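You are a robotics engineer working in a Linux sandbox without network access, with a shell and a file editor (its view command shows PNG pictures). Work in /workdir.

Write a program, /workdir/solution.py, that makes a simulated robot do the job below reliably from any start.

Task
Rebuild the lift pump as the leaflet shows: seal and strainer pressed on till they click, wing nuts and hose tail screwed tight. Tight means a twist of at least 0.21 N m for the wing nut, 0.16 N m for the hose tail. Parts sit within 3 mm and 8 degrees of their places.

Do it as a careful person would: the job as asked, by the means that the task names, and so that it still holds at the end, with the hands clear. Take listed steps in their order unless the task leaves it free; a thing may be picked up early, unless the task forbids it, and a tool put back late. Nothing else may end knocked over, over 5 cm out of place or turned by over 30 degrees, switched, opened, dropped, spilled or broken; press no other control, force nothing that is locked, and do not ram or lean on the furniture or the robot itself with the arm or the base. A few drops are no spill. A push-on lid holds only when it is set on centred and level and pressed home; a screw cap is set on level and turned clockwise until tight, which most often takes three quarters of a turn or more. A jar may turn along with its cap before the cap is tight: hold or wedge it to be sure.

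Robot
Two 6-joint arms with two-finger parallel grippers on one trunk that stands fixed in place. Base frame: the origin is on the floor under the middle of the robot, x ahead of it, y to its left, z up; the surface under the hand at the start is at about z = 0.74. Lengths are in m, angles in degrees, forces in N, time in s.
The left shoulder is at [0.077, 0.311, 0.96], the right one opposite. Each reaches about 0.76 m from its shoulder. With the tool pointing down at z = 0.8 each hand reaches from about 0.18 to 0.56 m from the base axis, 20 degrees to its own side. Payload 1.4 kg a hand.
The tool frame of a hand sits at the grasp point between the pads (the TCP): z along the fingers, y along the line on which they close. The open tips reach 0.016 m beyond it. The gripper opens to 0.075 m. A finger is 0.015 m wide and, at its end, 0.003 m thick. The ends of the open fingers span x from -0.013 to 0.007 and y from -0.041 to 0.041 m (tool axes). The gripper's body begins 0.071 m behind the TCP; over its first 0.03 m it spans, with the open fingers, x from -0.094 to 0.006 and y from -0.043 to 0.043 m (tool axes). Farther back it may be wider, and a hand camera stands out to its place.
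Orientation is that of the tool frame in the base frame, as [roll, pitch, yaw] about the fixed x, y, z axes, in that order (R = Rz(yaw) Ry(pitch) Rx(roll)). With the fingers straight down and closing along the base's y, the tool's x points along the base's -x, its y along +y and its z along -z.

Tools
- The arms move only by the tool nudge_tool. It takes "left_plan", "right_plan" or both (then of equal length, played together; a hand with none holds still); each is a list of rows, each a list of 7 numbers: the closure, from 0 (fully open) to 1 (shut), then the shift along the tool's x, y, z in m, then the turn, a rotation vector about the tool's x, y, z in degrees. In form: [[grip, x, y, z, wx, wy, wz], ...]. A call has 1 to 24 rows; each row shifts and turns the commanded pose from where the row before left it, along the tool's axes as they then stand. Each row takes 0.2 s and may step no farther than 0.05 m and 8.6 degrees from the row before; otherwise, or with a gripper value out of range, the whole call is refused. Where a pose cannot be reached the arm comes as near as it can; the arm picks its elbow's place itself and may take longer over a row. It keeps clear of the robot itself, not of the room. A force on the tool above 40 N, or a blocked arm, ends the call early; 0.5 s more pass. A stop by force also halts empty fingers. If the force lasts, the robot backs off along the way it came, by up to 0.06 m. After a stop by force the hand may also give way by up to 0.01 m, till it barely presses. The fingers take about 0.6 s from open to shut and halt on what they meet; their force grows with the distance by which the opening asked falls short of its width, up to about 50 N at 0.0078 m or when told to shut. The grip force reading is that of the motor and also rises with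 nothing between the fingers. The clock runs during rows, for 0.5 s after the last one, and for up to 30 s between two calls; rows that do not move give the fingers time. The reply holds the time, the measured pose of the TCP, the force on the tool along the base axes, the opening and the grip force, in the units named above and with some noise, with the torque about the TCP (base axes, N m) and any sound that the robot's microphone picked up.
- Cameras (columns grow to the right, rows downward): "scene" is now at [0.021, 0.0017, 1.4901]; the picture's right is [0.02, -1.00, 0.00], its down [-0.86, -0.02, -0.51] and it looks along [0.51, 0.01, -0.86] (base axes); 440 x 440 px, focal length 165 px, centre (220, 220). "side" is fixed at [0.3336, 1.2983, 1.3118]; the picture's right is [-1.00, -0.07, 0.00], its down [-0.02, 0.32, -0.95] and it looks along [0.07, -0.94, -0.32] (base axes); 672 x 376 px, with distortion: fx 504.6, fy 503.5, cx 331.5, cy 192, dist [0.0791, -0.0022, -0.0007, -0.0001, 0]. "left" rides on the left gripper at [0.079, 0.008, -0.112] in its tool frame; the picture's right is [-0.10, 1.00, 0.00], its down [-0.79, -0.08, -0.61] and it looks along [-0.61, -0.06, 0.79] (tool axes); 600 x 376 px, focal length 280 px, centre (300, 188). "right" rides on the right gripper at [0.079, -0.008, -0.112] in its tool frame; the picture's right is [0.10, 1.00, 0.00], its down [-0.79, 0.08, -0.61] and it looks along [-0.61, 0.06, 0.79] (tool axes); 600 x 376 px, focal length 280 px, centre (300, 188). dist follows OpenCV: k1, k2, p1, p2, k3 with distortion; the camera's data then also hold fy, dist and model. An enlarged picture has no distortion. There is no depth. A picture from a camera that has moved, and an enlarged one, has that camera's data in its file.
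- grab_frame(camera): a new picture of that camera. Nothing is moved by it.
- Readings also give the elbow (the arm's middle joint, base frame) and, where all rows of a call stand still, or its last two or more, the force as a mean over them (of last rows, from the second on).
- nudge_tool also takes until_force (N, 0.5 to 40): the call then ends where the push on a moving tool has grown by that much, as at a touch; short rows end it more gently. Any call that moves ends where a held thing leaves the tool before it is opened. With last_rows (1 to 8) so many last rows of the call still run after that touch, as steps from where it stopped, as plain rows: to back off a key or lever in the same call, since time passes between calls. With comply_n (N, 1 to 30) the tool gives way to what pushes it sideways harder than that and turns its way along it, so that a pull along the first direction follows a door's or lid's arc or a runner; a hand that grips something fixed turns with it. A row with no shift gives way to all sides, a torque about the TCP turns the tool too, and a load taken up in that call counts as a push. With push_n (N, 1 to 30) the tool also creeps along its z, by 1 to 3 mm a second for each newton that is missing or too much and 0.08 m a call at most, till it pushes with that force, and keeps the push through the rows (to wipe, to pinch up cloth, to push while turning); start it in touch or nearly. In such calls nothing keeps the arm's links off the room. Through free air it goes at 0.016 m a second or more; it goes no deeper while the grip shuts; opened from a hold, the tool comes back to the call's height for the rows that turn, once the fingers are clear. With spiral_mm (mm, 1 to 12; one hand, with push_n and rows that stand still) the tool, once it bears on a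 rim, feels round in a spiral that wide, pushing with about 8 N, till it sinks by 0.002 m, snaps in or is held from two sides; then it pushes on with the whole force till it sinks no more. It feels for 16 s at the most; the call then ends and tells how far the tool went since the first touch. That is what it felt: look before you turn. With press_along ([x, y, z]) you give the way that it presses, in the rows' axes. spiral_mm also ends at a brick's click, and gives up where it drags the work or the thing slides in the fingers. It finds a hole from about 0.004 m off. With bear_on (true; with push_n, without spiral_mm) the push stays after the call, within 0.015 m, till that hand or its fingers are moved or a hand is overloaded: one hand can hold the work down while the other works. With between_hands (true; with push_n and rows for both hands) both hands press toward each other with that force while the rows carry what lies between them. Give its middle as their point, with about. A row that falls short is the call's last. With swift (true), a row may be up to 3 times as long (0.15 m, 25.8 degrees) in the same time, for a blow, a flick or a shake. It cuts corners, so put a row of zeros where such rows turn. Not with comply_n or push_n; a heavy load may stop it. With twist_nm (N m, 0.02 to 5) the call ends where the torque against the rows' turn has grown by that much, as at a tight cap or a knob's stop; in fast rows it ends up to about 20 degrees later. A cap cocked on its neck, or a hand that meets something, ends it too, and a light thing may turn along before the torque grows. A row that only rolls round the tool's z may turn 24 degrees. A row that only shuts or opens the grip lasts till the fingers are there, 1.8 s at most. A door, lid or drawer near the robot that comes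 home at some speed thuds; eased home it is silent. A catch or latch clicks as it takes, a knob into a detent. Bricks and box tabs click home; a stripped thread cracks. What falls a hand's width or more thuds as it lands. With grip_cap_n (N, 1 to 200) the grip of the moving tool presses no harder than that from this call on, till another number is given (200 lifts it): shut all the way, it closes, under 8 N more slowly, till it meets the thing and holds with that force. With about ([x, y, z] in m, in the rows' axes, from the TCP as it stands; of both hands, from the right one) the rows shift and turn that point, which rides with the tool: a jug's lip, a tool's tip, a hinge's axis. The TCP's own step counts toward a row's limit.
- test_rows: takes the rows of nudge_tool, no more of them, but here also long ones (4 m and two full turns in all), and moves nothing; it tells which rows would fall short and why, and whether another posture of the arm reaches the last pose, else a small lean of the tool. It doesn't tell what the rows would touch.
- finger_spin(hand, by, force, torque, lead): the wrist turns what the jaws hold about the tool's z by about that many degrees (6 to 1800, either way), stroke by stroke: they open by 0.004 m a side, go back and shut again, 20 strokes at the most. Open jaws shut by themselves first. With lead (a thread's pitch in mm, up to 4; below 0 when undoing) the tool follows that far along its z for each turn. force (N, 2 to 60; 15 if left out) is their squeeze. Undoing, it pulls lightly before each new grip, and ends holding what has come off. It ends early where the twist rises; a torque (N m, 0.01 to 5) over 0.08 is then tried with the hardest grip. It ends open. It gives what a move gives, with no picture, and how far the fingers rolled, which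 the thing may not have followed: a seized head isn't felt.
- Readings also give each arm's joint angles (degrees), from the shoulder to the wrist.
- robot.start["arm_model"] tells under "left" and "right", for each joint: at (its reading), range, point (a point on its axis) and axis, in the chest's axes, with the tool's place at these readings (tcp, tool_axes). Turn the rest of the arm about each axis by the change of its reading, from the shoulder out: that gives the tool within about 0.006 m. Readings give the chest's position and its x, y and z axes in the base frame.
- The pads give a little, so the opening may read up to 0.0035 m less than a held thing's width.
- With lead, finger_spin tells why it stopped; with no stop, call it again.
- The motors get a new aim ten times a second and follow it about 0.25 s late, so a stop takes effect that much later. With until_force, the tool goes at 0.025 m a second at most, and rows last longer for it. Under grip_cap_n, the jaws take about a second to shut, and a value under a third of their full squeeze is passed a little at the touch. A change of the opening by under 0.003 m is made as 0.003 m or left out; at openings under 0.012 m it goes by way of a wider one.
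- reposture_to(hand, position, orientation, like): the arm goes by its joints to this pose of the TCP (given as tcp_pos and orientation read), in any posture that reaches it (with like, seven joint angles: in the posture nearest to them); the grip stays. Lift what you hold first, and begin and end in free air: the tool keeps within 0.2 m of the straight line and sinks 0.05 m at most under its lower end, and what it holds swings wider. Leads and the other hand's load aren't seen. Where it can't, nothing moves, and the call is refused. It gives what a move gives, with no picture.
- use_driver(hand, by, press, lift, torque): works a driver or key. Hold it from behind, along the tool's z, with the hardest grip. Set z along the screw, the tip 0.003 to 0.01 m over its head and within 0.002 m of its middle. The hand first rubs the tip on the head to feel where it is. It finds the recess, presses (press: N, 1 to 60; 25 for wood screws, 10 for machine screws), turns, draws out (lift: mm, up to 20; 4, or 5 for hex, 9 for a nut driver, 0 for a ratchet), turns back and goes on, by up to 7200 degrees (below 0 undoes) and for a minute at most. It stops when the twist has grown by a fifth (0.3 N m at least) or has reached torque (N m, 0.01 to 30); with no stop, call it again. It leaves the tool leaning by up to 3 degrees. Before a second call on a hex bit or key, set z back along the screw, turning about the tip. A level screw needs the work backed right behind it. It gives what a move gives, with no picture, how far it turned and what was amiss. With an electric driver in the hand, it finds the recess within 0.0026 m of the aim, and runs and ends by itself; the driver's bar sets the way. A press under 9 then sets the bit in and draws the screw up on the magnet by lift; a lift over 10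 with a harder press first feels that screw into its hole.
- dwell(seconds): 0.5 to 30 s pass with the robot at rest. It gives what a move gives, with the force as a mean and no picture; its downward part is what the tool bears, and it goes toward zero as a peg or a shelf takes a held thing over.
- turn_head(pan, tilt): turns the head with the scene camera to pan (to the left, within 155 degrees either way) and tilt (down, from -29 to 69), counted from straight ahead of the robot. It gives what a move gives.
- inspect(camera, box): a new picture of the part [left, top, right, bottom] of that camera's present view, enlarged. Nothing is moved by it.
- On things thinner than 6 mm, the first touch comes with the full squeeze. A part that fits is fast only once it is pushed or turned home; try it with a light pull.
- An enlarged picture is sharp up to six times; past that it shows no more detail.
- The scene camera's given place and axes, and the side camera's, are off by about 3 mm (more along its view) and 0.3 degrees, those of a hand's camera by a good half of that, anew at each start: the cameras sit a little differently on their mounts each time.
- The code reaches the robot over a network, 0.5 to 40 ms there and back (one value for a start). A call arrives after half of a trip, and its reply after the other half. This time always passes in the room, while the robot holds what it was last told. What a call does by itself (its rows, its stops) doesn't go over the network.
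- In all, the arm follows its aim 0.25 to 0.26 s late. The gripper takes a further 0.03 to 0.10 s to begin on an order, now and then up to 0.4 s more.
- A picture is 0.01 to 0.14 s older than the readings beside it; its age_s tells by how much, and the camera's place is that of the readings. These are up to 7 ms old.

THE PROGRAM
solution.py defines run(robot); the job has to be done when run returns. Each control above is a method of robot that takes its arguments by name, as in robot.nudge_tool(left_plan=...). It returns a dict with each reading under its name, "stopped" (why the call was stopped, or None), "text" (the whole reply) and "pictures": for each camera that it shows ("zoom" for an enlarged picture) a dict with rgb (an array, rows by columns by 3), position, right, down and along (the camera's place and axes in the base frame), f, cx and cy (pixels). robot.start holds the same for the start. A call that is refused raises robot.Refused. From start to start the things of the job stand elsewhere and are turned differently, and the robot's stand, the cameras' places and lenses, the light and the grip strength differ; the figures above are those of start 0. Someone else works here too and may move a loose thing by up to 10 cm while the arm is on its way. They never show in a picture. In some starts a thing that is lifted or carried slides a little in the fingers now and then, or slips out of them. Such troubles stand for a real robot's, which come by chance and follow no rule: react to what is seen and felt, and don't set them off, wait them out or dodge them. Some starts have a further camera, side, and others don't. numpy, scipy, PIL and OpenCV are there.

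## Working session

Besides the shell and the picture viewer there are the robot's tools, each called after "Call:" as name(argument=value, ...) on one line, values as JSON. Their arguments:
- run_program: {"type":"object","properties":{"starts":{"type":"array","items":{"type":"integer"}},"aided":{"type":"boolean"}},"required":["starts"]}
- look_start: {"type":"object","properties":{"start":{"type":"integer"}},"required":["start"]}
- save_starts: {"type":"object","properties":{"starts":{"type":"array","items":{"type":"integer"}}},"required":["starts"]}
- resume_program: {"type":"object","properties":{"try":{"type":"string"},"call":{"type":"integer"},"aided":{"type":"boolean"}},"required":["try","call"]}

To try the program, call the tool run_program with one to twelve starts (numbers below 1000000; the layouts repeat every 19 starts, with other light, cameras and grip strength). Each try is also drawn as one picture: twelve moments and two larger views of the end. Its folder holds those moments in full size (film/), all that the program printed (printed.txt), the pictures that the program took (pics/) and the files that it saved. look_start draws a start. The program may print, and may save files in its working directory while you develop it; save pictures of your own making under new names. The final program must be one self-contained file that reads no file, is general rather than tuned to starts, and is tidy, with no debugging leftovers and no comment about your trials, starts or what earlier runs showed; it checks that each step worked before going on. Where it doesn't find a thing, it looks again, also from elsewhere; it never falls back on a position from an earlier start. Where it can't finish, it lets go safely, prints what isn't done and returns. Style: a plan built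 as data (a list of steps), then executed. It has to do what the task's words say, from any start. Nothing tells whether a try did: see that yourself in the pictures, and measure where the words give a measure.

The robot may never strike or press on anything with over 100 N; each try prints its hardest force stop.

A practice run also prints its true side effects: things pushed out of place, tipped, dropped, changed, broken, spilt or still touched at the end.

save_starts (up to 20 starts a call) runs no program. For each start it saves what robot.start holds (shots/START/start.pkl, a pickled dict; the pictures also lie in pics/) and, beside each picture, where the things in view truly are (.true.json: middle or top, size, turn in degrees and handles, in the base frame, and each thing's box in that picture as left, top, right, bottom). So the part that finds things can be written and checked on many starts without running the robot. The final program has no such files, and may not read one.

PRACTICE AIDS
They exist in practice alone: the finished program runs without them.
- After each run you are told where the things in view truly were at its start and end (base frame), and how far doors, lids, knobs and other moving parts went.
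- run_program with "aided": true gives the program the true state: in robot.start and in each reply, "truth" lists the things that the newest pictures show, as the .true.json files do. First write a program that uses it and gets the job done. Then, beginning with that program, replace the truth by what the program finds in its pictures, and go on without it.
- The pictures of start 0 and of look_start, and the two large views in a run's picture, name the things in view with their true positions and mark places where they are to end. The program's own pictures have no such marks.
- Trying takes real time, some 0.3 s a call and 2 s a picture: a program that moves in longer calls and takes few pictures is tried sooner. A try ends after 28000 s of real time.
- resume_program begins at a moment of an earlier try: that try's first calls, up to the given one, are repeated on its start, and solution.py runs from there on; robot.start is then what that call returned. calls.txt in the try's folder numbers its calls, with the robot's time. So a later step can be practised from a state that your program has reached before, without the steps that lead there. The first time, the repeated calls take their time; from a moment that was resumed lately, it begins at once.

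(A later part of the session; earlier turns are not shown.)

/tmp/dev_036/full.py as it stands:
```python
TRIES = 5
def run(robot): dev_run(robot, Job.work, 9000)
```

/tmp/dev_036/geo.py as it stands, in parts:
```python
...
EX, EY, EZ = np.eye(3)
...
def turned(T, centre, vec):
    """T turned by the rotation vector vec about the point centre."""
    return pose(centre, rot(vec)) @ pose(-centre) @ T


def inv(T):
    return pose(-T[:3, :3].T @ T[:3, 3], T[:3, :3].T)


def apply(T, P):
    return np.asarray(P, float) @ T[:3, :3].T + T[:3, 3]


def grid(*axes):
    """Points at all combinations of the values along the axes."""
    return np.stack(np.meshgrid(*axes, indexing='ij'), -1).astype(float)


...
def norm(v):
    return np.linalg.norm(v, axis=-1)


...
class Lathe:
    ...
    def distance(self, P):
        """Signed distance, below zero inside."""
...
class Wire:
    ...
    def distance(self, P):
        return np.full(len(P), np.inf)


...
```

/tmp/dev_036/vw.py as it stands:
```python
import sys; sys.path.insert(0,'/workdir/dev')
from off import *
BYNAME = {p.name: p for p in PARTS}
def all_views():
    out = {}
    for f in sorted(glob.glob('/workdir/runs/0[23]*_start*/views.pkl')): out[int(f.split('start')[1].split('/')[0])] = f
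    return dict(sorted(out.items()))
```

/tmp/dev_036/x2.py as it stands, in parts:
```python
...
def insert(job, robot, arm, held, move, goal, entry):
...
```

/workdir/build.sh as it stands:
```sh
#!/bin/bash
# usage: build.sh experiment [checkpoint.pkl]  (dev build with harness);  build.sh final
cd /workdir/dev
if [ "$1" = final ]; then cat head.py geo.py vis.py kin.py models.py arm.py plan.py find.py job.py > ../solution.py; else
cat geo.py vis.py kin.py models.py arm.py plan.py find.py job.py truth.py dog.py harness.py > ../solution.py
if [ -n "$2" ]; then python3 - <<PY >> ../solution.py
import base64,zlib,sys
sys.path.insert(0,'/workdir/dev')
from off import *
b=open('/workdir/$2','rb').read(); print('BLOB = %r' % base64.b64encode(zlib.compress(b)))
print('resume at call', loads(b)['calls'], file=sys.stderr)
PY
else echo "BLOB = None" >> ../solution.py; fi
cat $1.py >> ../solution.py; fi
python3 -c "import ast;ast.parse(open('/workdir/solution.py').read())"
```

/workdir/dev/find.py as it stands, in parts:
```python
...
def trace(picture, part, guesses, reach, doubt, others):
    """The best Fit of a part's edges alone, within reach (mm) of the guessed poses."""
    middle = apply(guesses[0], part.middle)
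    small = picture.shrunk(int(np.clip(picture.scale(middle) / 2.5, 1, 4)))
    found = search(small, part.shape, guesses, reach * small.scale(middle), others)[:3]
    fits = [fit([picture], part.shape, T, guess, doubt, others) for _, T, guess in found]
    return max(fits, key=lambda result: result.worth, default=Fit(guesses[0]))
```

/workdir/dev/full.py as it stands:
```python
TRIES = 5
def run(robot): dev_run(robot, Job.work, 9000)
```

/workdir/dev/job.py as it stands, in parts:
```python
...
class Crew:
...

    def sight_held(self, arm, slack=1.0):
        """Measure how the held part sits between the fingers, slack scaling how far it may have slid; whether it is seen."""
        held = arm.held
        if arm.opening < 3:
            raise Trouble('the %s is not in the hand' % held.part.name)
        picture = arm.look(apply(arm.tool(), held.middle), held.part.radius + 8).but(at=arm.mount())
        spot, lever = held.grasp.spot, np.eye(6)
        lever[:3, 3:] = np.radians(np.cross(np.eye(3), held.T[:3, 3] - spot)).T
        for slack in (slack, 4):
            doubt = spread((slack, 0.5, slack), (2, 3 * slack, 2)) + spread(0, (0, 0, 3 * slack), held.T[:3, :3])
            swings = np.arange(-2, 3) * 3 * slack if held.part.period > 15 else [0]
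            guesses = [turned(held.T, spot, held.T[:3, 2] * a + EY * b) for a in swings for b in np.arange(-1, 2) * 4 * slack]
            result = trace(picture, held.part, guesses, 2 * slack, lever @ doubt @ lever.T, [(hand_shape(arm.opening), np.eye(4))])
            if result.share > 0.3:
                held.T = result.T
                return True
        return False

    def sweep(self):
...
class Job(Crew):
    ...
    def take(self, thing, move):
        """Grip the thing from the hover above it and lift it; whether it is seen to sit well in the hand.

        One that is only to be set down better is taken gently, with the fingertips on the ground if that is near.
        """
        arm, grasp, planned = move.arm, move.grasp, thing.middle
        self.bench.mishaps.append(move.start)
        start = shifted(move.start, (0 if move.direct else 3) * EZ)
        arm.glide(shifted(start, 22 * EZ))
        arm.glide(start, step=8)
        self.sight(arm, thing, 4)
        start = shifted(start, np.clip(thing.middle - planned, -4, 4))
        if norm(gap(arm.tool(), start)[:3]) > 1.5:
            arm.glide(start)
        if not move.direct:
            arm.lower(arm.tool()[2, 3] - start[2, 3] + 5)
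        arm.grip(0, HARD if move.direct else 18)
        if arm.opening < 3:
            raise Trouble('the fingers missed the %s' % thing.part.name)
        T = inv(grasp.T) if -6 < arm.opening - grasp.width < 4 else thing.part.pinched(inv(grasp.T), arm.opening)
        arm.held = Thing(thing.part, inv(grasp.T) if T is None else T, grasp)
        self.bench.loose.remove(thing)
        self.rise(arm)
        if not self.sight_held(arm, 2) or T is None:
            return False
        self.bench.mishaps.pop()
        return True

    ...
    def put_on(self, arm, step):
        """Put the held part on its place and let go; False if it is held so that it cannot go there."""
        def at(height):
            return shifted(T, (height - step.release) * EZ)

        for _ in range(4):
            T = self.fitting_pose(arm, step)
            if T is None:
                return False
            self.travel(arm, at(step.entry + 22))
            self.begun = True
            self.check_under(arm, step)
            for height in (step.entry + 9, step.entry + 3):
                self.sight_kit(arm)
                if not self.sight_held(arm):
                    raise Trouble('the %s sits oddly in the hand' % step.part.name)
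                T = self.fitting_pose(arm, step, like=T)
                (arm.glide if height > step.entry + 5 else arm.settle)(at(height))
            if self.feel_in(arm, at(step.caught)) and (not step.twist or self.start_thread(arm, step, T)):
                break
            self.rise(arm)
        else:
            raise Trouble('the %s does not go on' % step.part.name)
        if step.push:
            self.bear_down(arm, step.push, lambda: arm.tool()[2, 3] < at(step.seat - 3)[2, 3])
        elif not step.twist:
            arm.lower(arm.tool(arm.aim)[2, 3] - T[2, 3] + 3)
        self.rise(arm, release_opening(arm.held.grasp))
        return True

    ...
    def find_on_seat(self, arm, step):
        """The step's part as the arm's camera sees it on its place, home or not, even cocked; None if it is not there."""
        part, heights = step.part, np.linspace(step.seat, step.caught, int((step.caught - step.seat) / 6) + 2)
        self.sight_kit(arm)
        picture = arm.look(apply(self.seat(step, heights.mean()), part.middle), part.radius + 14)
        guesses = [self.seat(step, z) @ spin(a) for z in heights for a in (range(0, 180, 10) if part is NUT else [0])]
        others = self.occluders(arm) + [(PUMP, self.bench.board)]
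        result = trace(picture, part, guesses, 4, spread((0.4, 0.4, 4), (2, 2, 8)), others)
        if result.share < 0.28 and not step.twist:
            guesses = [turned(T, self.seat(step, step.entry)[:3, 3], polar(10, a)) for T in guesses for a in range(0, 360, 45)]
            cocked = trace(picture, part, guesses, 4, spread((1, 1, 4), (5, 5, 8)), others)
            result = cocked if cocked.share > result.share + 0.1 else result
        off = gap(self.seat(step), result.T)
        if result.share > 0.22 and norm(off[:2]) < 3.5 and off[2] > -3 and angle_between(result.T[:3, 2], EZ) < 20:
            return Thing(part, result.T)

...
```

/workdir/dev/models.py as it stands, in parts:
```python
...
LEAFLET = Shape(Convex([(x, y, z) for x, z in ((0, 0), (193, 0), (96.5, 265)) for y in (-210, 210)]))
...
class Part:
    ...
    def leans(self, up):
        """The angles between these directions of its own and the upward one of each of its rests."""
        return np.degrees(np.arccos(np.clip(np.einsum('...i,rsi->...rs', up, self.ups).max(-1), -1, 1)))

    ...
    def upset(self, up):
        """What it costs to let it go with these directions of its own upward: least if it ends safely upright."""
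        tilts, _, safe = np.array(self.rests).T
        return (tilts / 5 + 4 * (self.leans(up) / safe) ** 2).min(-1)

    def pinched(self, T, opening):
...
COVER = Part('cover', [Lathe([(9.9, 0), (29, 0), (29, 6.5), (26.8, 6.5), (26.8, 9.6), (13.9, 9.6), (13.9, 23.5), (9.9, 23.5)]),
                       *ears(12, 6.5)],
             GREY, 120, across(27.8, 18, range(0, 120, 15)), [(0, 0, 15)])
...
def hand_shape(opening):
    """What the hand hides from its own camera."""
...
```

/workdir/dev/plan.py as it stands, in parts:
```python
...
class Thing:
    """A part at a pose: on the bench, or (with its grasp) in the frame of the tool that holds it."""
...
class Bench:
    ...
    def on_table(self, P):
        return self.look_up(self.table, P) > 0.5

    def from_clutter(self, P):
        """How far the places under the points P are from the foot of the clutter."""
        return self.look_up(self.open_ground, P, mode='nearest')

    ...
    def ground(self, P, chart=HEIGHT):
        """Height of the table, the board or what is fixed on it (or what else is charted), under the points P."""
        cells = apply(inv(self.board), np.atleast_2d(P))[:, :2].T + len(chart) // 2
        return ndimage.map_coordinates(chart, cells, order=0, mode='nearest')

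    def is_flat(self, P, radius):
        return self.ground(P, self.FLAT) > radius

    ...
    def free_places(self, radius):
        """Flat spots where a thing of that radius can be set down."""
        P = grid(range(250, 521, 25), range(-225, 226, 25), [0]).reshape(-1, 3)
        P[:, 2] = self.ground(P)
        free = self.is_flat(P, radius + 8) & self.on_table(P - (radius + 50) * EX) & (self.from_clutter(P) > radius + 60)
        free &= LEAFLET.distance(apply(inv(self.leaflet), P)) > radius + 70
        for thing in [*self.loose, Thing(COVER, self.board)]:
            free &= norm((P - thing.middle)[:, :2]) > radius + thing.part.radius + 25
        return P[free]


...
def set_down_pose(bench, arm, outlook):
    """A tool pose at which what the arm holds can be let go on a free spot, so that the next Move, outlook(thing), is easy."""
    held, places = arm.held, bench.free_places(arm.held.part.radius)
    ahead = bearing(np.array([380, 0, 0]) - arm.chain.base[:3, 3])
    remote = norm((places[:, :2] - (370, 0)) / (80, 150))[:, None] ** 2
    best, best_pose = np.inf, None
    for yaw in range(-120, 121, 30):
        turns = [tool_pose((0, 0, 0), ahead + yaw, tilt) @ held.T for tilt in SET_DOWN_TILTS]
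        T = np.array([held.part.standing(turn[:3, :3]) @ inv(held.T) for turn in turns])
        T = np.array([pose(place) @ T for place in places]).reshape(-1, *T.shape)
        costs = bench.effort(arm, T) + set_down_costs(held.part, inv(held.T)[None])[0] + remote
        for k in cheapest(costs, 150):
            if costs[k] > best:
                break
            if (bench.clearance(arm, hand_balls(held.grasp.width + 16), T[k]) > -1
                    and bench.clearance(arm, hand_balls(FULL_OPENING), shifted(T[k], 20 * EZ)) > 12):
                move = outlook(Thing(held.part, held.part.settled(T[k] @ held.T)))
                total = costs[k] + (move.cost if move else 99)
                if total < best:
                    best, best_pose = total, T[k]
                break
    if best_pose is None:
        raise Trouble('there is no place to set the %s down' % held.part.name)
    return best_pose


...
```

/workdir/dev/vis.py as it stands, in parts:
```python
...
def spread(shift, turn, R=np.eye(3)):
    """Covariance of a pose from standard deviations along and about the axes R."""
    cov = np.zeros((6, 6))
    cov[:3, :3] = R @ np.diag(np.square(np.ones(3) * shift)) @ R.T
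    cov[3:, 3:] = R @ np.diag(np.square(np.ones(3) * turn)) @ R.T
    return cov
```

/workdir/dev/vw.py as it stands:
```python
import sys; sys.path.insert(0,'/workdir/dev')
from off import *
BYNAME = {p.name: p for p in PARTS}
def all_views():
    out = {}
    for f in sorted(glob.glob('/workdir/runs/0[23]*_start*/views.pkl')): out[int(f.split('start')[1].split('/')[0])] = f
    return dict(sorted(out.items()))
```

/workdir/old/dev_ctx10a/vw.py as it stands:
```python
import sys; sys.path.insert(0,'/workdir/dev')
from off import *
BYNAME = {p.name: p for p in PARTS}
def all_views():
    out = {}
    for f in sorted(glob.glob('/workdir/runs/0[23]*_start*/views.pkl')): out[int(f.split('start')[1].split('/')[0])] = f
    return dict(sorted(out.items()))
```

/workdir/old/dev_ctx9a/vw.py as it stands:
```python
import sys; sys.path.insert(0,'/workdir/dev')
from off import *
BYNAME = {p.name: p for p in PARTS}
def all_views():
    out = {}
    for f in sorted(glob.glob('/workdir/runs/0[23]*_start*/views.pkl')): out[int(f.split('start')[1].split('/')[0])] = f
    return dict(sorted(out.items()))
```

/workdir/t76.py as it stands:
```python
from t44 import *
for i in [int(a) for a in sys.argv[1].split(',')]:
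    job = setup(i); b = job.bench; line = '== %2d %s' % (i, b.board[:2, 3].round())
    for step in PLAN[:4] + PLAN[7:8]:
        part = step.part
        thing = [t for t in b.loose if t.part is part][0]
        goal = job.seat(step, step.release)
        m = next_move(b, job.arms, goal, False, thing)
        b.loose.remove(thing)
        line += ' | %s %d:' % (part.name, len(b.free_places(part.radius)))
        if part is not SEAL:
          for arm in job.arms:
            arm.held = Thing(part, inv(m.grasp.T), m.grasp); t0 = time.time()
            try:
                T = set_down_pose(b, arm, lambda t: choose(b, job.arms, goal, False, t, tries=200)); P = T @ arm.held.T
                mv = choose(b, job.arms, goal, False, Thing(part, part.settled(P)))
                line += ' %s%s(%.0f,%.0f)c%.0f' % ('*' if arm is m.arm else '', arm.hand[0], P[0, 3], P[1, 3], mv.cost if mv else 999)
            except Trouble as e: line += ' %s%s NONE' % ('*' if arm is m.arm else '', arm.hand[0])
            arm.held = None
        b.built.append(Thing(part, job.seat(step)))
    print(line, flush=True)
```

```bash
cd /workdir && cp -r dev /tmp/dev_043 && python3 - <<'EOF'
import sys; sys.path.insert(0,'dev'); from ed import *
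sub('plan', '''        """Flat spots where a thing of that radius can be set down."""
        P = grid(range(250, 521, 25), range(-225, 226, 25), [0]).reshape(-1, 3)
        P[:, 2] = self.ground(P)
        free = self.is_flat(P, radius + 8) & self.on_table(P - (radius + 50) * EX) & (self.from_clutter(P) > radius + 60)
        free &= LEAFLET.distance(apply(inv(self.leaflet), P)) > radius + 70
        for thing in [*self.loose, Thing(COVER, self.board)]:
            free &= norm((P - thing.middle)[:, :2]) > radius + thing.part.radius + 25
        return P[free]
''', '''        """Flat spots with ample room to set down a thing of that radius, or else the roomiest."""
        P = grid(range(250, 521, 20), range(-300, 301, 20), [0]).reshape(-1, 3)
        P[:, 2] = self.ground(P)
        P = P[self.on_table(P - (radius + 50) * EX)]
        room = np.min([self.ground(P, self.FLAT) - 8, self.from_clutter(P) - 60, LEAFLET.distance(apply(inv(self.leaflet), P)) - 70,
                       *[norm((P - thing.middle)[:, :2]) - thing.part.radius - 25
                         for thing in [*self.loose, Thing(COVER, self.board)]]], 0)
        return P[room >= min(radius, np.sort(room)[-10])]
''')
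sub('job', "norm(off[:2]) < 3.5 and off[2] > -3 and", "norm(off[:2]) < 3.5 and off[2] > -1.8 and")
sub('job', '''    def sight_held(self, arm, slack=1.0):
        """Measure how the held part sits between the fingers, slack scaling how far it may have slid; whether it is seen."""
''', '''    def sight_held(self, arm, slack, least):
        """Measure how the held part sits between the fingers; whether at least that share of its edges is seen.

        slack scales how far it has likely slid.
        """
''')
sub('job', '''        for slack in (slack, 4):
            doubt = spread((slack, 0.5, slack), (2, 3 * slack, 2)) + spread(0, (0, 0, 3 * slack), held.T[:3, :3])
            swings = np.arange(-2, 3) * 3 * slack if held.part.period > 15 else [0]
            guesses = [turned(held.T, spot, held.T[:3, 2] * a + EY * b) for a in swings for b in np.arange(-1, 2) * 4 * slack]
            result = trace(picture, held.part, guesses, 2 * slack, lever @ doubt @ lever.T, [(hand_shape(arm.opening), np.eye(4))])
            if result.share > 0.3:
                held.T = result.T
                return True
        return False
''', '''
        def measure(slack):
            doubt = spread((slack, 0.5, slack), (2, 3 * slack, 2)) + spread(0, (0, 0, 3 * slack), held.T[:3, :3])
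            swings = np.arange(-2, 3) * 3 * slack if held.part.period > 15 else [0]
            guesses = [turned(held.T, spot, held.T[:3, 2] * a + EY * b) for a in swings for b in np.arange(-1, 2) * 4 * slack]
            return trace(picture, held.part, guesses, 2 * slack, lever @ doubt @ lever.T, [(hand_shape(arm.opening), np.eye(4))])

        result = measure(slack)
        if result.share < 0.3 and (slid := measure(4)).share > 0.3:
            result = slid
        if result.share > least:
            held.T = result.T
        return result.share > least
''')
sub('job', "if not self.sight_held(arm, 2) or T is None:", "if not self.sight_held(arm, 2, 0.3) or T is None:")
sub('job', "if not self.sight_held(arm):", "if not self.sight_held(arm, 1, 0.2):")
sub('models', '''        return (tilts / 5 + 4 * (self.leans(up) / safe) ** 2).min(-1)
''', '''        risks = self.leans(up) / safe
        return (tilts / 5 + 4 * risks ** 2 + np.minimum(risks / 1.65, 1.5) ** 10).min(-1)
''')
EOF
grep -n "is_flat\|sight_held" dev/{plan,find,job,harness,arm}.py; cat sum44.py
export OMP_NUM_THREADS=1; (python3 t76.py 0,1,2,3,4,5,6,7,8,9 > a.txt &  python3 t76.py 10,11,12,13,14,15,16,17,18 > b.txt; wait); cat a.txt b.txt
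```

```text
dev/plan.py:105:    def is_flat(self, P, radius):
dev/find.py:154:        if leaning or not bench.is_flat(apply(T, part.middle), part.radius + 3):
dev/job.py:201:    def sight_held(self, arm, slack, least):
dev/job.py:341:        if not self.sight_held(arm, 2, 0.3) or T is None:
dev/job.py:414:                if not self.sight_held(arm, 1, 0.2):
dev/harness.py:76:_wrap(Crew, 'sight_held', lambda s, arm, *a, **k: arm.held.T, _held)
import sys,re
txt=sys.stdin.read()
for blk in txt.split('== ')[1:]:
    L=blk.split('\n'); print('==',L[0], end=' ')
    steps=re.split(r'\n  (?=\w)', '\n'+'\n'.join(L[1:]))[1:]
    print([s.count('->') for s in steps], 'first costs', [re.findall(r' c(\d+)', s)[:1] for s in steps][4:7], 'max time', max(map(float, re.findall(r'([\d.]+)s', blk))))
    for s in steps:
        if 'TROUBLE' in s or 'NOFIT' in s or s.count('->')>2 or (len(sys.argv) > 1 and '->' in s and sys.argv[1] in s): print('  '+s.rstrip())
==  0 [502.  21.] | seal 70: | impeller 33: *l(410,100)c5 r(410,-120)c4 | gasket 10: *l(470,-120)c4 r(470,-120)c4 | cover 10: l(471,-121)c3 *r(470,-120)c2 | strainer 48: l(409,-19)c3 *r(409,-21)c3
==  1 [497.  66.] | seal 75: | impeller 26: *l(410,0)c3 r(410,0)c3 | gasket 10: *l(490,180)c3 r(470,-180)c5 | cover 10: l(490,180)c3 *r(470,-180)c3 | strainer 41: *l(410,0)c1 r(410,0)c1
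==  2 [495. -27.] | seal 60: | impeller 11: *l(409,40)c3 r(409,-80)c4 | gasket 10: *l(470,80)c4 r(470,-140)c5 | cover 10: l(470,100)c2 *r(470,-140)c2 | strainer 37: l(410,40)c2 *r(410,-80)c2
==  3 [494. -29.] | seal 93: | impeller 23: *l(410,-100)c3 r(409,-100)c4 | gasket 10: *l(470,80)c3 r(470,-140)c5 | cover 10: l(470,80)c2 *r(470,-140)c2 | strainer 35: l(410,40)c2 *r(410,-100)c2
==  4 [447.  16.] | seal 74: | impeller 32: *l(410,-80)c3 r(410,-100)c4 | gasket 10: *l(431,-100)c3 r(430,-100)c3 | cover 10: *l(431,-100)c1 r(430,-120)c1 | strainer 45: *l(410,140)c1 r(410,-80)c1
==  5 [392.  16.] | seal 66: | impeller 16: *l(350,-80)c3 r(370,-120)c3 | gasket 10: *l(370,140)c3 r(370,-100)c3 | cover 10: l(371,-121)c1 *r(370,-120)c1 | strainer 56: *l(350,-100)c1 r(350,-80)c1
==  6 [397.  21.] | seal 96: | impeller 33: *l(310,-40)c2 r(370,-100)c3 | gasket 10: *l(370,-100)c3 r(370,-100)c3 | cover 11: l(370,-120)c1 *r(370,-120)c1 | strainer 67: *l(370,-79)c1 r(370,-80)c1
==  7 [348.  18.] | seal 80: | impeller 34: *l(390,-80)c3 r(390,-80)c3 | gasket 10: *l NONE r(330,-180)c3 | cover 10: *l(332,-187)c1 r(331,-180)c1 | strainer 66: l(370,-80)c1 *r(410,-80)c1
==  8 [402.  15.] | seal 77: | impeller 18: *l(310,-40)c2 r(310,-60)c3 | gasket 10: *l(490,120)c3 r(410,-220)c3 | cover 10: l(390,-100)c1 *r(390,-100)c1 | strainer 65: l(311,-42)c1 *r(372,-120)c1
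==  9 [491.  22.] | seal 30: | impeller 11: *l(390,0)c3 r(389,-20)c4 | gasket 10: *l(470,140)c3 r(450,160)c5 | cover 10: l(470,-100)c2 *r(470,-100)c2 | strainer 47: l(449,160)c2 *r(449,-81)c3
== 10 [440. -31.] | seal 92: | impeller 32: *l(410,220)c3 r(410,-160)c3 | gasket 10: *l NONE r(410,-180)c4 | cover 10: l(411,-181)c2 *r(410,-180)c1 | strainer 55: l(350,20)c1 *r(350,-80)c1
== 11 [445.  20.] | seal 62: | impeller 27: *l(350,60)c3 r(350,100)c3 | gasket 10: *l(430,140)c3 r(430,-180)c4 | cover 10: l(430,140)c1 *r(410,-180)c1 | strainer 53: l(349,61)c1 *r(349,99)c1
== 12 [496.  72.] | seal 102: | impeller 16: *l(410,0)c3 r(410,0)c3 | gasket 10: *l(470,200)c3 r(470,-60)c3 | cover 10: l(470,-39)c2 *r(469,-41)c2 | strainer 48: l(409,1)c1 *r(409,-1)c1
== 13 [398.  28.] | seal 110: | impeller 44: *l(310,-40)c2 r(370,-100)c3 | gasket 10: *l(370,-100)c4 r(370,-100)c3 | cover 10: *l(370,-100)c1 r(370,-100)c1 | strainer 71: l(370,-80)c1 *r(370,-80)c1
== 14 [491. -33.] | seal 58: | impeller 10: l(349,280)c4 *r(449,-140)c3 | gasket 10: *l(470,80)c3 r(470,-280)c4 | cover 10: l(470,80)c2 *r(470,-160)c1 | strainer 42: *l(448,100)c3 r(448,-140)c2
== 15 [543.  20.] | seal 41: | impeller 14: *l(450,60)c4 r(450,60)c5 | gasket 10: *l(450,80)c3 r(450,80)c3 | cover 10: l(449,81)c3 *r(449,79)c2 | strainer 27: *l(452,91)c11 r(443,-32)c11
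== 16 [343.  20.] | seal 65: | impeller 29: *l(350,-80)c3 r(370,-80)c3 | gasket 10: *l(330,-120)c3 r(330,-100)c3 | cover 11: l(330,-100)c1 *r(330,-100)c1 | strainer 79: l(348,249)c10 *r(363,-172)c9
== 17 [395.  14.] | seal 99: | impeller 27: *l(310,-60)c2 r(310,-60)c3 | gasket 10: *l NONE r(370,-200)c3 | cover 10: l(372,-207)c1 *r(371,-200)c1 | strainer 59: l(370,-100)c1 *r(350,-80)c1
== 18 [394. -32.] | seal 69: | impeller 10: *l(370,-141)c3 r(370,-140)c4 | gasket 10: *l(370,80)c3 r(370,80)c3 | cover 10: l(371,-163)c1 *r(370,-160)c1 | strainer 60: l(370,100)c1 *r(370,-140)c1
```

```bash
cd /workdir && python3 - <<'EOF'
import sys; sys.path.insert(0,'dev'); from ed import *
sub('plan', '''        """Flat spots with ample room to set down a thing of that radius, or else the roomiest."""''',
 '''        """The roomier flat spots to set down a thing of that radius, and by how much each falls short of ample room."""''')
sub('plan', '''        return P[room >= min(radius, np.sort(room)[-10])]
''', '''        roomy = room >= min(radius, max(np.sort(room)[-40], 0.45 * radius))
        return P[roomy], np.maximum(radius - room[roomy], 0)
''')
sub('plan', '''    held, places = arm.held, bench.free_places(arm.held.part.radius)
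''', '''    held = arm.held
    places, shortfall = bench.free_places(held.part.radius)
''')
sub('plan', '''    remote = norm((places[:, :2] - (370, 0)) / (80, 150))[:, None] ** 2
''', '''    unhandy = (norm((places[:, :2] - (370, 0)) / (80, 150)) ** 2 + shortfall / 2)[:, None]
''')
sub('plan', "[0] + remote", "[0] + unhandy")
EOF
sed -i 's/len(b.free_places(part.radius))/len(b.free_places(part.radius)[0])/' t76.py
export OMP_NUM_THREADS=1; (python3 t76.py 0,1,2,3,4,5,6,7,8,9 > a.txt &  python3 t76.py 10,11,12,13,14,15,16,17,18 > b.txt; wait); cat a.txt b.txt | cut -c1-230
```

```text
==  0 [502.  21.] | seal 70: | impeller 40: *l(410,100)c5 r(410,-120)c4 | gasket 28: *l(490,140)c3 r(490,-200)c5 | cover 27: l(471,-121)c3 *r(490,-200)c2 | strainer 48: l(409,-19)c3 *r(409,-21)c3
==  1 [497.  66.] | seal 75: | impeller 40: *l(410,0)c3 r(410,0)c3 | gasket 31: *l(490,180)c3 r(390,-300)c5 | cover 32: l(470,-39)c2 *r(390,-300)c3 | strainer 41: *l(410,0)c1 r(410,0)c1
==  2 [495. -27.] | seal 60: | impeller 51: *l(409,40)c3 r(409,-80)c4 | gasket 10: *l(470,80)c4 r(490,-140)c4 | cover 9: l(470,80)c2 *r(491,-139)c2 | strainer 40: l(410,40)c2 *r(410,-80)c2
==  3 [494. -29.] | seal 93: | impeller 55: *l(409,40)c3 r(409,-100)c4 | gasket 27: *l(470,80)c3 r(470,-160)c5 | cover 26: l(470,80)c2 *r(470,-160)c2 | strainer 40: l(410,40)c2 *r(410,-100)c2
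==  4 [447.  16.] | seal 74: | impeller 40: *l(410,-80)c3 r(410,-100)c4 | gasket 35: *l(410,160)c4 r(430,-180)c4 | cover 35: *l(432,-182)c1 r(430,-180)c1 | strainer 45: *l(410,140)c1 r(410,-80)c1
==  5 [392.  16.] | seal 66: | impeller 44: *l(350,-80)c3 r(370,-120)c3 | gasket 23: *l(370,-100)c3 r(370,-100)c3 | cover 40: l(371,-121)c1 *r(390,-200)c1 | strainer 56: *l(350,-100)c1 r(350,-80)c1
==  6 [397.  21.] | seal 96: | impeller 41: *l(310,-40)c2 r(370,-100)c3 | gasket 33: *l(370,-120)c3 r(370,-120)c3 | cover 41: l(370,-120)c1 *r(390,-200)c1 | strainer 67: *l(370,-79)c1 r(370,-80)c1
==  7 [348.  18.] | seal 80: | impeller 40: *l(390,-80)c3 r(390,-80)c3 | gasket 44: *l(330,260)c3 r(350,-200)c3 | cover 44: *l(331,260)c1 r(351,-200)c1 | strainer 66: l(370,-80)c1 *r(410,-80)c1
==  8 [402.  15.] | seal 77: | impeller 40: *l(310,-40)c2 r(310,-60)c3 | gasket 35: *l(370,160)c4 r(450,-220)c3 | cover 40: l(391,-181)c1 *r(390,-180)c1 | strainer 65: l(311,-42)c1 *r(372,-120)c1
==  9 [491.  22.] | seal 40: | impeller 34: *l(409,100)c3 r(389,-20)c4 | gasket 8: *l(470,140)c3 r(470,240)c4 | cover 33: l(470,-100)c2 *r(490,-200)c2 | strainer 47: l(449,160)c2 *r(449,-81)c3
== 10 [440. -31.] | seal 92: | impeller 40: *l(410,220)c3 r(410,-160)c3 | gasket 40: *l(430,80)c4 r(430,-240)c4 | cover 40: l(469,80)c2 *r(430,-240)c1 | strainer 55: l(350,20)c1 *r(350,-80)c1
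== 11 [445.  20.] | seal 62: | impeller 41: *l(350,60)c3 r(350,100)c3 | gasket 24: *l(430,260)c3 r(430,-200)c4 | cover 24: l(430,260)c1 *r(430,-200)c1 | strainer 53: l(349,61)c1 *r(349,99)c1
== 12 [496.  72.] | seal 102: | impeller 41: *l(410,0)c3 r(410,0)c3 | gasket 20: *l(470,200)c3 r(470,-60)c3 | cover 15: l(469,-59)c2 *r(469,-61)c2 | strainer 48: l(409,1)c1 *r(409,-1)c1
== 13 [398.  28.] | seal 110: | impeller 44: *l(310,-40)c2 r(370,-100)c3 | gasket 40: *l(370,-120)c3 r(390,-180)c3 | cover 40: *l(430,140)c1 r(390,-180)c1 | strainer 71: l(370,-80)c1 *r(370,-80)c1
== 14 [491. -33.] | seal 58: | impeller 43: l(409,40)c4 *r(449,-140)c3 | gasket 13: *l(470,80)c3 r(470,-280)c4 | cover 31: l(470,80)c2 *r(510,-260)c1 | strainer 42: *l(448,100)c3 r(448,-140)c2
== 15 [543.  20.] | seal 41: | impeller 31: *l(450,60)c4 r(450,60)c5 | gasket 12: *l(450,80)c3 r(510,-120)c5 | cover 13: l(510,-120)c4 *r(509,-120)c4 | strainer 40: *l(452,91)c11 r(443,-32)c11
== 16 [343.  20.] | seal 65: | impeller 40: *l(350,-80)c3 r(370,-80)c3 | gasket 28: *l(330,-100)c3 r(330,-100)c3 | cover 40: l(331,-182)c1 *r(350,-200)c1 | strainer 79: l(348,249)c10 *r(363,-172)c9
== 17 [395.  14.] | seal 99: | impeller 40: *l(310,-60)c2 r(310,-60)c3 | gasket 31: *l(370,140)c3 r(390,-200)c3 | cover 30: l(431,121)c1 *r(391,-200)c1 | strainer 59: l(370,-100)c1 *r(350,-80)c1
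== 18 [394. -32.] | seal 69: | impeller 40: *l(310,-100)c3 r(309,-100)c3 | gasket 15: *l(370,80)c3 r(370,80)c3 | cover 40: l(370,79)c1 *r(390,-260)c1 | strainer 60: l(370,100)c1 *r(370,-140)c1
```

```bash
cd /workdir && export OMP_NUM_THREADS=1; (timeout 550 python3 t44.py 0,1,2,3,4,5,6,7,8,9 > a.txt & timeout 550 python3 t44.py 10,11,12,13,14,15,16,17,18 > b.txt; wait); cat a.txt b.txt | python3 sum44.py; cat a.txt b.txt | grep -o "wing nut.*lean [0-9]*" | grep -o "lean [0-9]*" | sort -k2 -n | uniq -c | tr '\n' ';'
```

```text
== 0 [502.  21.] [0, 1, 0, 0, 0, 1, 3, 0, 0, 0] first costs [['12'], ['39'], ['47']] max time 6.1
  wing nut  [t119] r yaw  -40 tilt  41 side   0 w29+16 (3.0,3.0) c47 0.9s -> down tilt 40 lean 120 4.0s
            [t117] l yaw -107 tilt  17 side  -0 w29+16 (0.0,3.5) c35 0.5s -> down tilt -10 lean 90 6.1s
            [t90] r yaw   47 tilt  50 side   0 w29+16 (1.0,7.0) c21 0.4s -> down tilt -30 lean 10 1.7s
            [t0] l yaw  -47 tilt  20 side   0 w29+16 (-3.5,10.0) c1 0.3s => yaw   53 tilt  20 side   0 0.2s
== 1 [497.  66.] [0, 0, 0, 0, 1, 1, 1, 0, 0, 0] first costs [['24'], ['21'], ['26']] max time 1.9
== 2 [495. -27.] [0, 0, 0, 0, 1, 1, 1, 0, 0, 0] first costs [['25'], ['22'], ['34']] max time 5.8
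== 3 [494. -29.] [0, 0, 0, 0, 1, 1, 1, 0, 0, 0] first costs [['25'], ['23'], ['49']] max time 2.2
== 4 [447.  16.] [0, 0, 0, 0, 1, 1, 1, 0, 0, 2] first costs [['23'], ['32'], ['35']] max time 4.0
== 5 [392.  16.] [0, 0, 0, 0, 2, 1, 2, 0, 0, 0] first costs [['34'], ['23'], ['34']] max time 8.6
== 6 [397.  21.] [0, 0, 0, 0, 2, 1, 0, 0, 0, 0] first costs [['35'], ['35'], ['1']] max time 7.0
== 7 [348.  18.] [0, 0, 0, 0, 2, 2, 1, 0, 0, 0] first costs [['33'], ['37'], ['33']] max time 6.7
== 8 [402.  15.] [0, 0, 0, 0, 2, 1, 1, 0, 0, 0] first costs [['34'], ['25'], ['22']] max time 4.4
== 9 [491.  22.] [0, 0, 0, 0, 1, 2, 1, 0, 0, 0] first costs [['23'], ['40'], ['30']] max time 4.0
== 10 [440. -31.] [0, 0, 0, 0, 1, 1, 1, 0, 0, 0] first costs [['39'], ['24'], ['24']] max time 3.3
== 11 [445.  20.] [0, 0, 0, 0, 1, 1, 1, 0, 0, 0] first costs [['31'], ['23'], ['24']] max time 2.4
== 12 [496.  72.] [0, 0, 0, 0, 1, 2, 1, 0, 1, 0] first costs [['32'], ['37'], ['31']] max time 5.8
== 13 [398.  28.] [0, 0, 0, 0, 2, 1, 1, 0, 0, 0] first costs [['39'], ['35'], ['32']] max time 5.7
== 14 [491. -33.] [0, 0, 0, 0, 1, 1, 1, 0, 0, 0] first costs [['46'], ['24'], ['22']] max time 5.0
== 15 [543.  20.] [0, 0, 0, 0, 2, 1, 1, 1, 0, 0] first costs [['34'], ['22'], ['21']] max time 4.0
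== 16 [343.  20.] [0, 0, 0, 0, 2, 1, 1, 0, 0] first costs [['36'], ['24'], ['41']] max time 6.7
== 17 [395.  14.] [0, 0, 0, 0, 1, 1, 1, 0, 0, 1] first costs [['21'], ['30'], ['45']] max time 9.1
== 18 [394. -32.] [0, 0, 0, 0, 2, 1, 1, 0, 0, 0] first costs [['33'], ['35'], ['27']] max time 7.8
      9 lean 10;     12 lean 15;      1 lean 20;     10 lean 25;      1 lean 33;      3 lean 35;      1 lean 36;      1 lean 37;      2 lean 88;      9 lean 90;      1 lean 91;      1 lean 92;      1 lean 95;      2 lean 120;
```

```bash
cd /workdir && printf 'TRIES = 8\ndef run(robot): dev_run(robot, Job.work, 9000)\n' > dev/full.py && ./build.sh full && cat dev/dog.py && sed -n 1,200p dev/harness.py | cut -c1-220 && rm -rf /tmp/dev_044 && cp -r dev /tmp/dev_044
```

```text
import os as _os, threading as _th, faulthandler as _fh, sys as _sys
def watchdog(seconds):
    def bite():
        print('WATCHDOG'); _sys.stdout.flush()
        _fh.dump_traceback(open('watchdog.txt', 'w')); _os._exit(3)
    t = _th.Timer(seconds, bite); t.daemon = True; t.start()
    return t


# ======================= development harness (not part of the final program)
import pickle, io, time as _time, sys as _sys, traceback as _tb, base64, zlib
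np.set_printoptions(precision=2, suppress=True, linewidth=200)
_LOG = open('log.txt', 'w'); _T0 = _time.time(); _N = [0]; _NOW = [0.0]; _CALLS = [0]; _LAST = {}; _DEPTH = [0]
def log(*a):
    print('[%4d %6.1f %4.0f]' % (_CALLS[0], _NOW[0], _time.time() - _T0), ' ' * _DEPTH[0], *a, file=_LOG); _LOG.flush()
def tl(T): return 'p %s yaw %.0f tilt %.0f side %.0f' % (T[:3, 3].round(1), bearing(np.cross(T[:3, 1], EZ)), tool_tilt(T), np.degrees(np.arcsin(T[2, 1])))
def th(t): return '%s mid %s tilt %.0f yaw %.0f' % (t.part.name, t.middle.round(1), angle_between(t.T[:3, 2], EZ), bearing(t.T[:3, 0]))
def overlay(name, p, items, others=(), extra=None):
    im = np.clip(p.smooth, 0, 255).astype(np.uint8)[:, :, ::-1].copy()
    for k, (shape, T) in enumerate(items):
        P, n = p.outline(shape, T, others, spacing=6)
        for u in p.project(apply(T, P)):
            cv2.circle(im, tuple(np.round(u * 16).astype(int)), 9, [(255, 0, 255), (0, 255, 0), (255, 255, 0), (0, 0, 255)][k % 4], -1, cv2.LINE_AA, 4)
    _N[0] += 1; fn = 'o%03d_%s' % (_N[0], name.replace(' ', '')); cv2.imwrite(fn + '.jpg', im)
    shot = dict(f=p.shot['f'], cx=p.shot['cx'], cy=p.shot['cy'], jpg=cv2.imencode('.jpg', np.clip(p.shot['rgb'], 0, 255).astype(np.uint8)[:, :, ::-1], [1, 96, cv2.IMWRITE_JPEG_SAMPLING_FACTOR, cv2.IMWRITE_JPEG_SAMPLING_F
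    open(fn + '.pkl', 'wb').write(dumps(dict(shot=shot, at=p.at, wood=p.wood, T=[T for _, T in items], extra=extra)))
    return fn
_pi = Picture.__init__
def _pinit(self, shot, at, wood=None):
    _pi(self, shot, at, wood); self.shot = shot
Picture.__init__ = _pinit
class Spy:
    def __init__(self, robot): self._r = robot; self.start = robot.start; self.Refused = robot.Refused; self.truth = robot.start.get('truth')
    def __getattr__(self, name):
        f = getattr(self._r, name)
        def call(**k):
            r = f(**k); _CALLS[0] += 1; _NOW[0] = r.get('time_s', _NOW[0]); self.last = r
            if r.get('truth'): self.truth = r['truth']
            odd = [l for l in r['text'].split('\n') if not l.startswith(('stops so far', 'time_s', 'left_', 'right_', 'chest', 'head', 'left joints', 'right joints'))]
            if name not in ('grab_frame', 'inspect') and odd or r['stopped'] or r.get('heard'):
                log('   <%s %s> %s' % (name, {a: b for a, b in k.items() if 'plan' not in a and a not in ('position', 'orientation')}, ' | '.join(odd)[:300]))
            return r
        return call
def true_of(robot, part):
    return [((np.array(t['centre']) * 1000).round(0).tolist(), t['yaw'], t['tilt']) for t in robot.truth or [] if NAMES.get(t['name']) is part]
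def _keep(name):
    f = globals()[name]
    def g(*a, **k):
        _LAST[name] = r = f(*a, **k); _LAST.setdefault('all' + name, []).append(r); del _LAST['all' + name][:-4]; return r
    globals()[name] = g
for _n in ('fit', 'identify', 'trace', 'overview'): _keep(_n)
def _wrap(cls, name, before=None, after=None):
    f = getattr(cls, name)
    def g(self, *a, **k):
        ctx = before(self, *a, **k) if before else None
        _DEPTH[0] += 1
        try: r = f(self, *a, **k)
        except Exception as e:
            _DEPTH[0] -= 1
            if not getattr(e, 'logged', 0): e.logged = 1; log('!!', name, type(e).__name__, e, '' if isinstance(e, Trouble) else _tb.format_exc())
            raise
        _DEPTH[0] -= 1
        if after: after(self, r, ctx, *a, **k)
        return r
    setattr(cls, name, g)
_wrap(Arm, 'look', None, lambda s, r, c, *a, **k: _LAST.update(pic=r))
_wrap(Arm, 'learn', lambda s, *a, **k: s.tool(), lambda s, r, c, pics, shape, T, place, others=(), **k: log('learn', s.hand, r, '%.2f n%d' % (_LAST['fit'].share, _LAST['fit'].count), gap(c, s.tool()), 'q3 %.0f' % s.q[2],
_wrap(Arm, 'settle', lambda s, *a, **k: _CALLS[0], lambda s, r, c, T, *a, **k: log('settle', gap(T, s.tool()), 'tries', _CALLS[0] - c))
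_wrap(Arm, 'grip', None, lambda s, r, c, o, *a, **k: log('grip', s.hand, '%.1f -> %.1f' % (o, s.opening)) if o < 13 else None)
_wrap(Crew, 'travel', lambda s, arm, T: log('travel', arm.hand, tl(T)))
def _surveyed(s, r, c):
    log('SURVEY board', s.bench.board[:3, 3], '%.1f' % bearing(s.bench.board[:3, 0]), 'leaflet', s.bench.leaflet[:2, 3].round(), '%.0f' % bearing(s.bench.leaflet[:3, 0]), overlay('survey', _LAST['overview'], [(t.part.sha
    for t in s.bench.loose: log('    ', th(t))
    log('    runners-up', [(t.part.name, t.middle.round()) for t in s.runners_up])
_wrap(Crew, 'survey', None, _surveyed)
def _sighted(s, r, c, arm, thing, reach, anyhow=False):
    log('sight', r, th(thing), 'moved', gap(c, thing.T), [('%.2f/%.2f/%.2f' % (x.share, x.overlap, x.score)) for x in _LAST['allidentify'][-1 - anyhow:]], true_of(s.robot, thing.part) if anyhow else '',
        overlay('sight' + thing.part.name, _LAST['pic'], [(thing.part.shape, thing.T)], s.occluders(arm), dict(bench=s.bench, part=thing.part, T=c, tool=arm.tool(), opening=arm.opening) if anyhow or not r else None))
_wrap(Crew, 'sight', lambda s, arm, thing, *a, **k: thing.T, _sighted)
def _held(s, r, c, arm, *a, **k):
    h = arm.held
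    log('held', r, h.part.name, '%.2f' % _LAST['trace'].share, gap(c, h.T), 'open %.1f' % arm.opening, 'world', th(Thing(h.part, arm.tool() @ h.T)), true_of(s.robot, h.part) if a else '', overlay('held' + h.part.name, _L
_wrap(Crew, 'sight_held', lambda s, arm, *a, **k: arm.held.T, _held)
_wrap(Crew, 'locate', lambda s, part: log('LOCATE', part.name))
_choose = next_move
def next_move(*a, **k):
    t = _time.time(); m = _choose(*a, **k)
    log('choose', m and (m.arm.hand, tl(m.start), 'w %.0f/%.0f' % (m.grasp.width, m.opening), m.grasp.spot, 'direct' if m.direct else 'detour', 'rough' * (m.grasp not in m.grasp.part.grasps), 'c%.0f %.1fs' % (m.cost, _ti
_wrap(Job, 'take', lambda s, thing, move: log('TAKE', th(thing)))
_wrap(Job, 'set_down', lambda s, arm: log('SET DOWN'), lambda s, r, c, arm: log('set down', th(s.bench.loose[0])))
_perches = perches
def perches(bench, picture, part, top, others):
    r = _perches(bench, picture, part, top, others)
    log('PERCHES', [('%.2f' % x.share, th(Thing(part, x.T))) for x in r[:3]], overlay('perch', picture, [(part.shape, x.T) for x in r[:1]], others, dict(bench=bench, part=part, top=top, tool=others[0][1])))
    return r
_wrap(Job, 'check_under', lambda s, arm, step: log('CHECK') if step.over else None)
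_wrap(Job, 'start_thread', lambda *a: _LAST.update(pull=1), lambda *a: _LAST.update(pull=0))
_wrap(Arm, 'run', None, lambda s, r, c, *a, **k: log('   thread z %.1f' % (s.tool() @ s.held.T)[2, 3], 'F', s.robot.last[s.hand + '_wrist_force']) if _LAST.get('pull') and s.held else None)
_wrap(Job, 'put_on', lambda s, arm, step: log('PUT ON'))
_wrap(Job, 'feel_in', lambda s, *a: _CALLS[0], lambda s, r, c, arm, T: log('feel_in', r, gap(T, arm.tool())[:3], 'calls', _CALLS[0] - c, 'F', s.robot.last[arm.hand + '_wrist_force']))
_wrap(Job, 'start_thread', None, lambda s, r, c, arm, step, T: log('started', r, tl(T), '->', tl(arm.tool()), 'z %.1f' % ((arm.tool() @ arm.held.T)[2, 3] - BOARD_TOP)))
_wrap(Job, 'find_on_seat', None, lambda s, r, c, arm, step: log('on seat', step.part.name, bool(r), '%.2f' % _LAST['trace'].share, gap(s.seat(step), _LAST['trace'].T), tl(arm.tool())[-26:], [t for t in true_of(s.robot, s
_wrap(Job, 'press', lambda s, step, thing, most: (log('PRESS', most), _LAST.update(press=1)), lambda s, r, c, *a: (log('pressed', r.heard), _LAST.update(press=0)))
_wrap(Job, 'bear_down', lambda s, *a: _LAST.update(press=1), lambda s, r, c, *a: _LAST.update(press=0))
_wrap(Arm, 'run', None, lambda s, r, c, *a, **k: log('   try', (s.aim - s.q).round(2), 'trim', s.trim.round(2)) if _LAST.get('settling') else None)
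_wrap(Arm, 'settle', lambda s, *a, **k: _LAST.update(settling=1), lambda s, *a, **k: _LAST.update(settling=0))
_wrap(Job, 'screw', lambda s, step, thing: log('SCREW'))
_wrap(Job, 'tighten', lambda s, *a: _LAST.update(tight=1), lambda s, r, c, *a: (_LAST.update(tight=0), log('tighten', r)))
_wrap(Arm, 'run', None, lambda s, r, c, *a, **k: log('   lag %.2f twist %.2f open %.1f wring %.2f' % ((s.aim - s.q)[5], s.twist, s.opening, s.wringing())) if _LAST.get('tight') else None)
_wrap(Arm, 'run', None, lambda s, r, c, path, pace=1, *a, **k: log('   F', s.robot.last[s.hand + '_wrist_force'], s.tool()[:3, 3]) if _LAST.get('press') and pace == 0.4 else None)
_wrap(Job, 'recover', lambda s: (_LAST.update(tight=0, press=0, settling=0, pull=0), log('RECOVER')))
_AG = [None, 0]
def _step(s, step):
    _AG[:] = step, (_AG[1] + 1 if _AG[0] is step else 0); again = _AG[1]
    log('STEP', 10 - len(s.todo), step.part.name, 'again', again); checkpoint(s, '%d_%d' % (10 - len(s.todo), again))
_wrap(Job, 'carry_out', _step)
class _P(pickle.Pickler):
    def persistent_id(self, o):
        if isinstance(o, Spy): return ('robot',)
        if isinstance(o, Part): return ('part', PARTS.index(o))
        if isinstance(o, Step): return ('step', [x is o for x in PLAN].index(True))
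        if isinstance(o, type) and globals().get(o.__name__) is o and o.__module__ == Job.__module__: return ('class', o.__name__)
        if isinstance(o, np.ndarray) and o.ndim == 3 and o.size > 3e5: return ('zeros', o.shape)
def dumps(o):
    b = io.BytesIO(); _P(b).dump(o); return b.getvalue()
def checkpoint(job, name):
    open('ck_%s.pkl' % name, 'wb').write(dumps(dict(calls=_CALLS[0], job=job)))
def dev_run(robot, main, seconds):
    dog = watchdog(seconds); robot = Spy(robot)
    try:
        if BLOB:
            st = loads(zlib.decompress(base64.b64decode(BLOB)), robot); _CALLS[0] = st['calls']; job = st['job']
            job.get_ready = lambda again: None
        else: job = Job(robot)
        main(job)
    except Exception: log(_tb.format_exc()); print(_tb.format_exc()[-600:])
    log('END'); dog.cancel()
```

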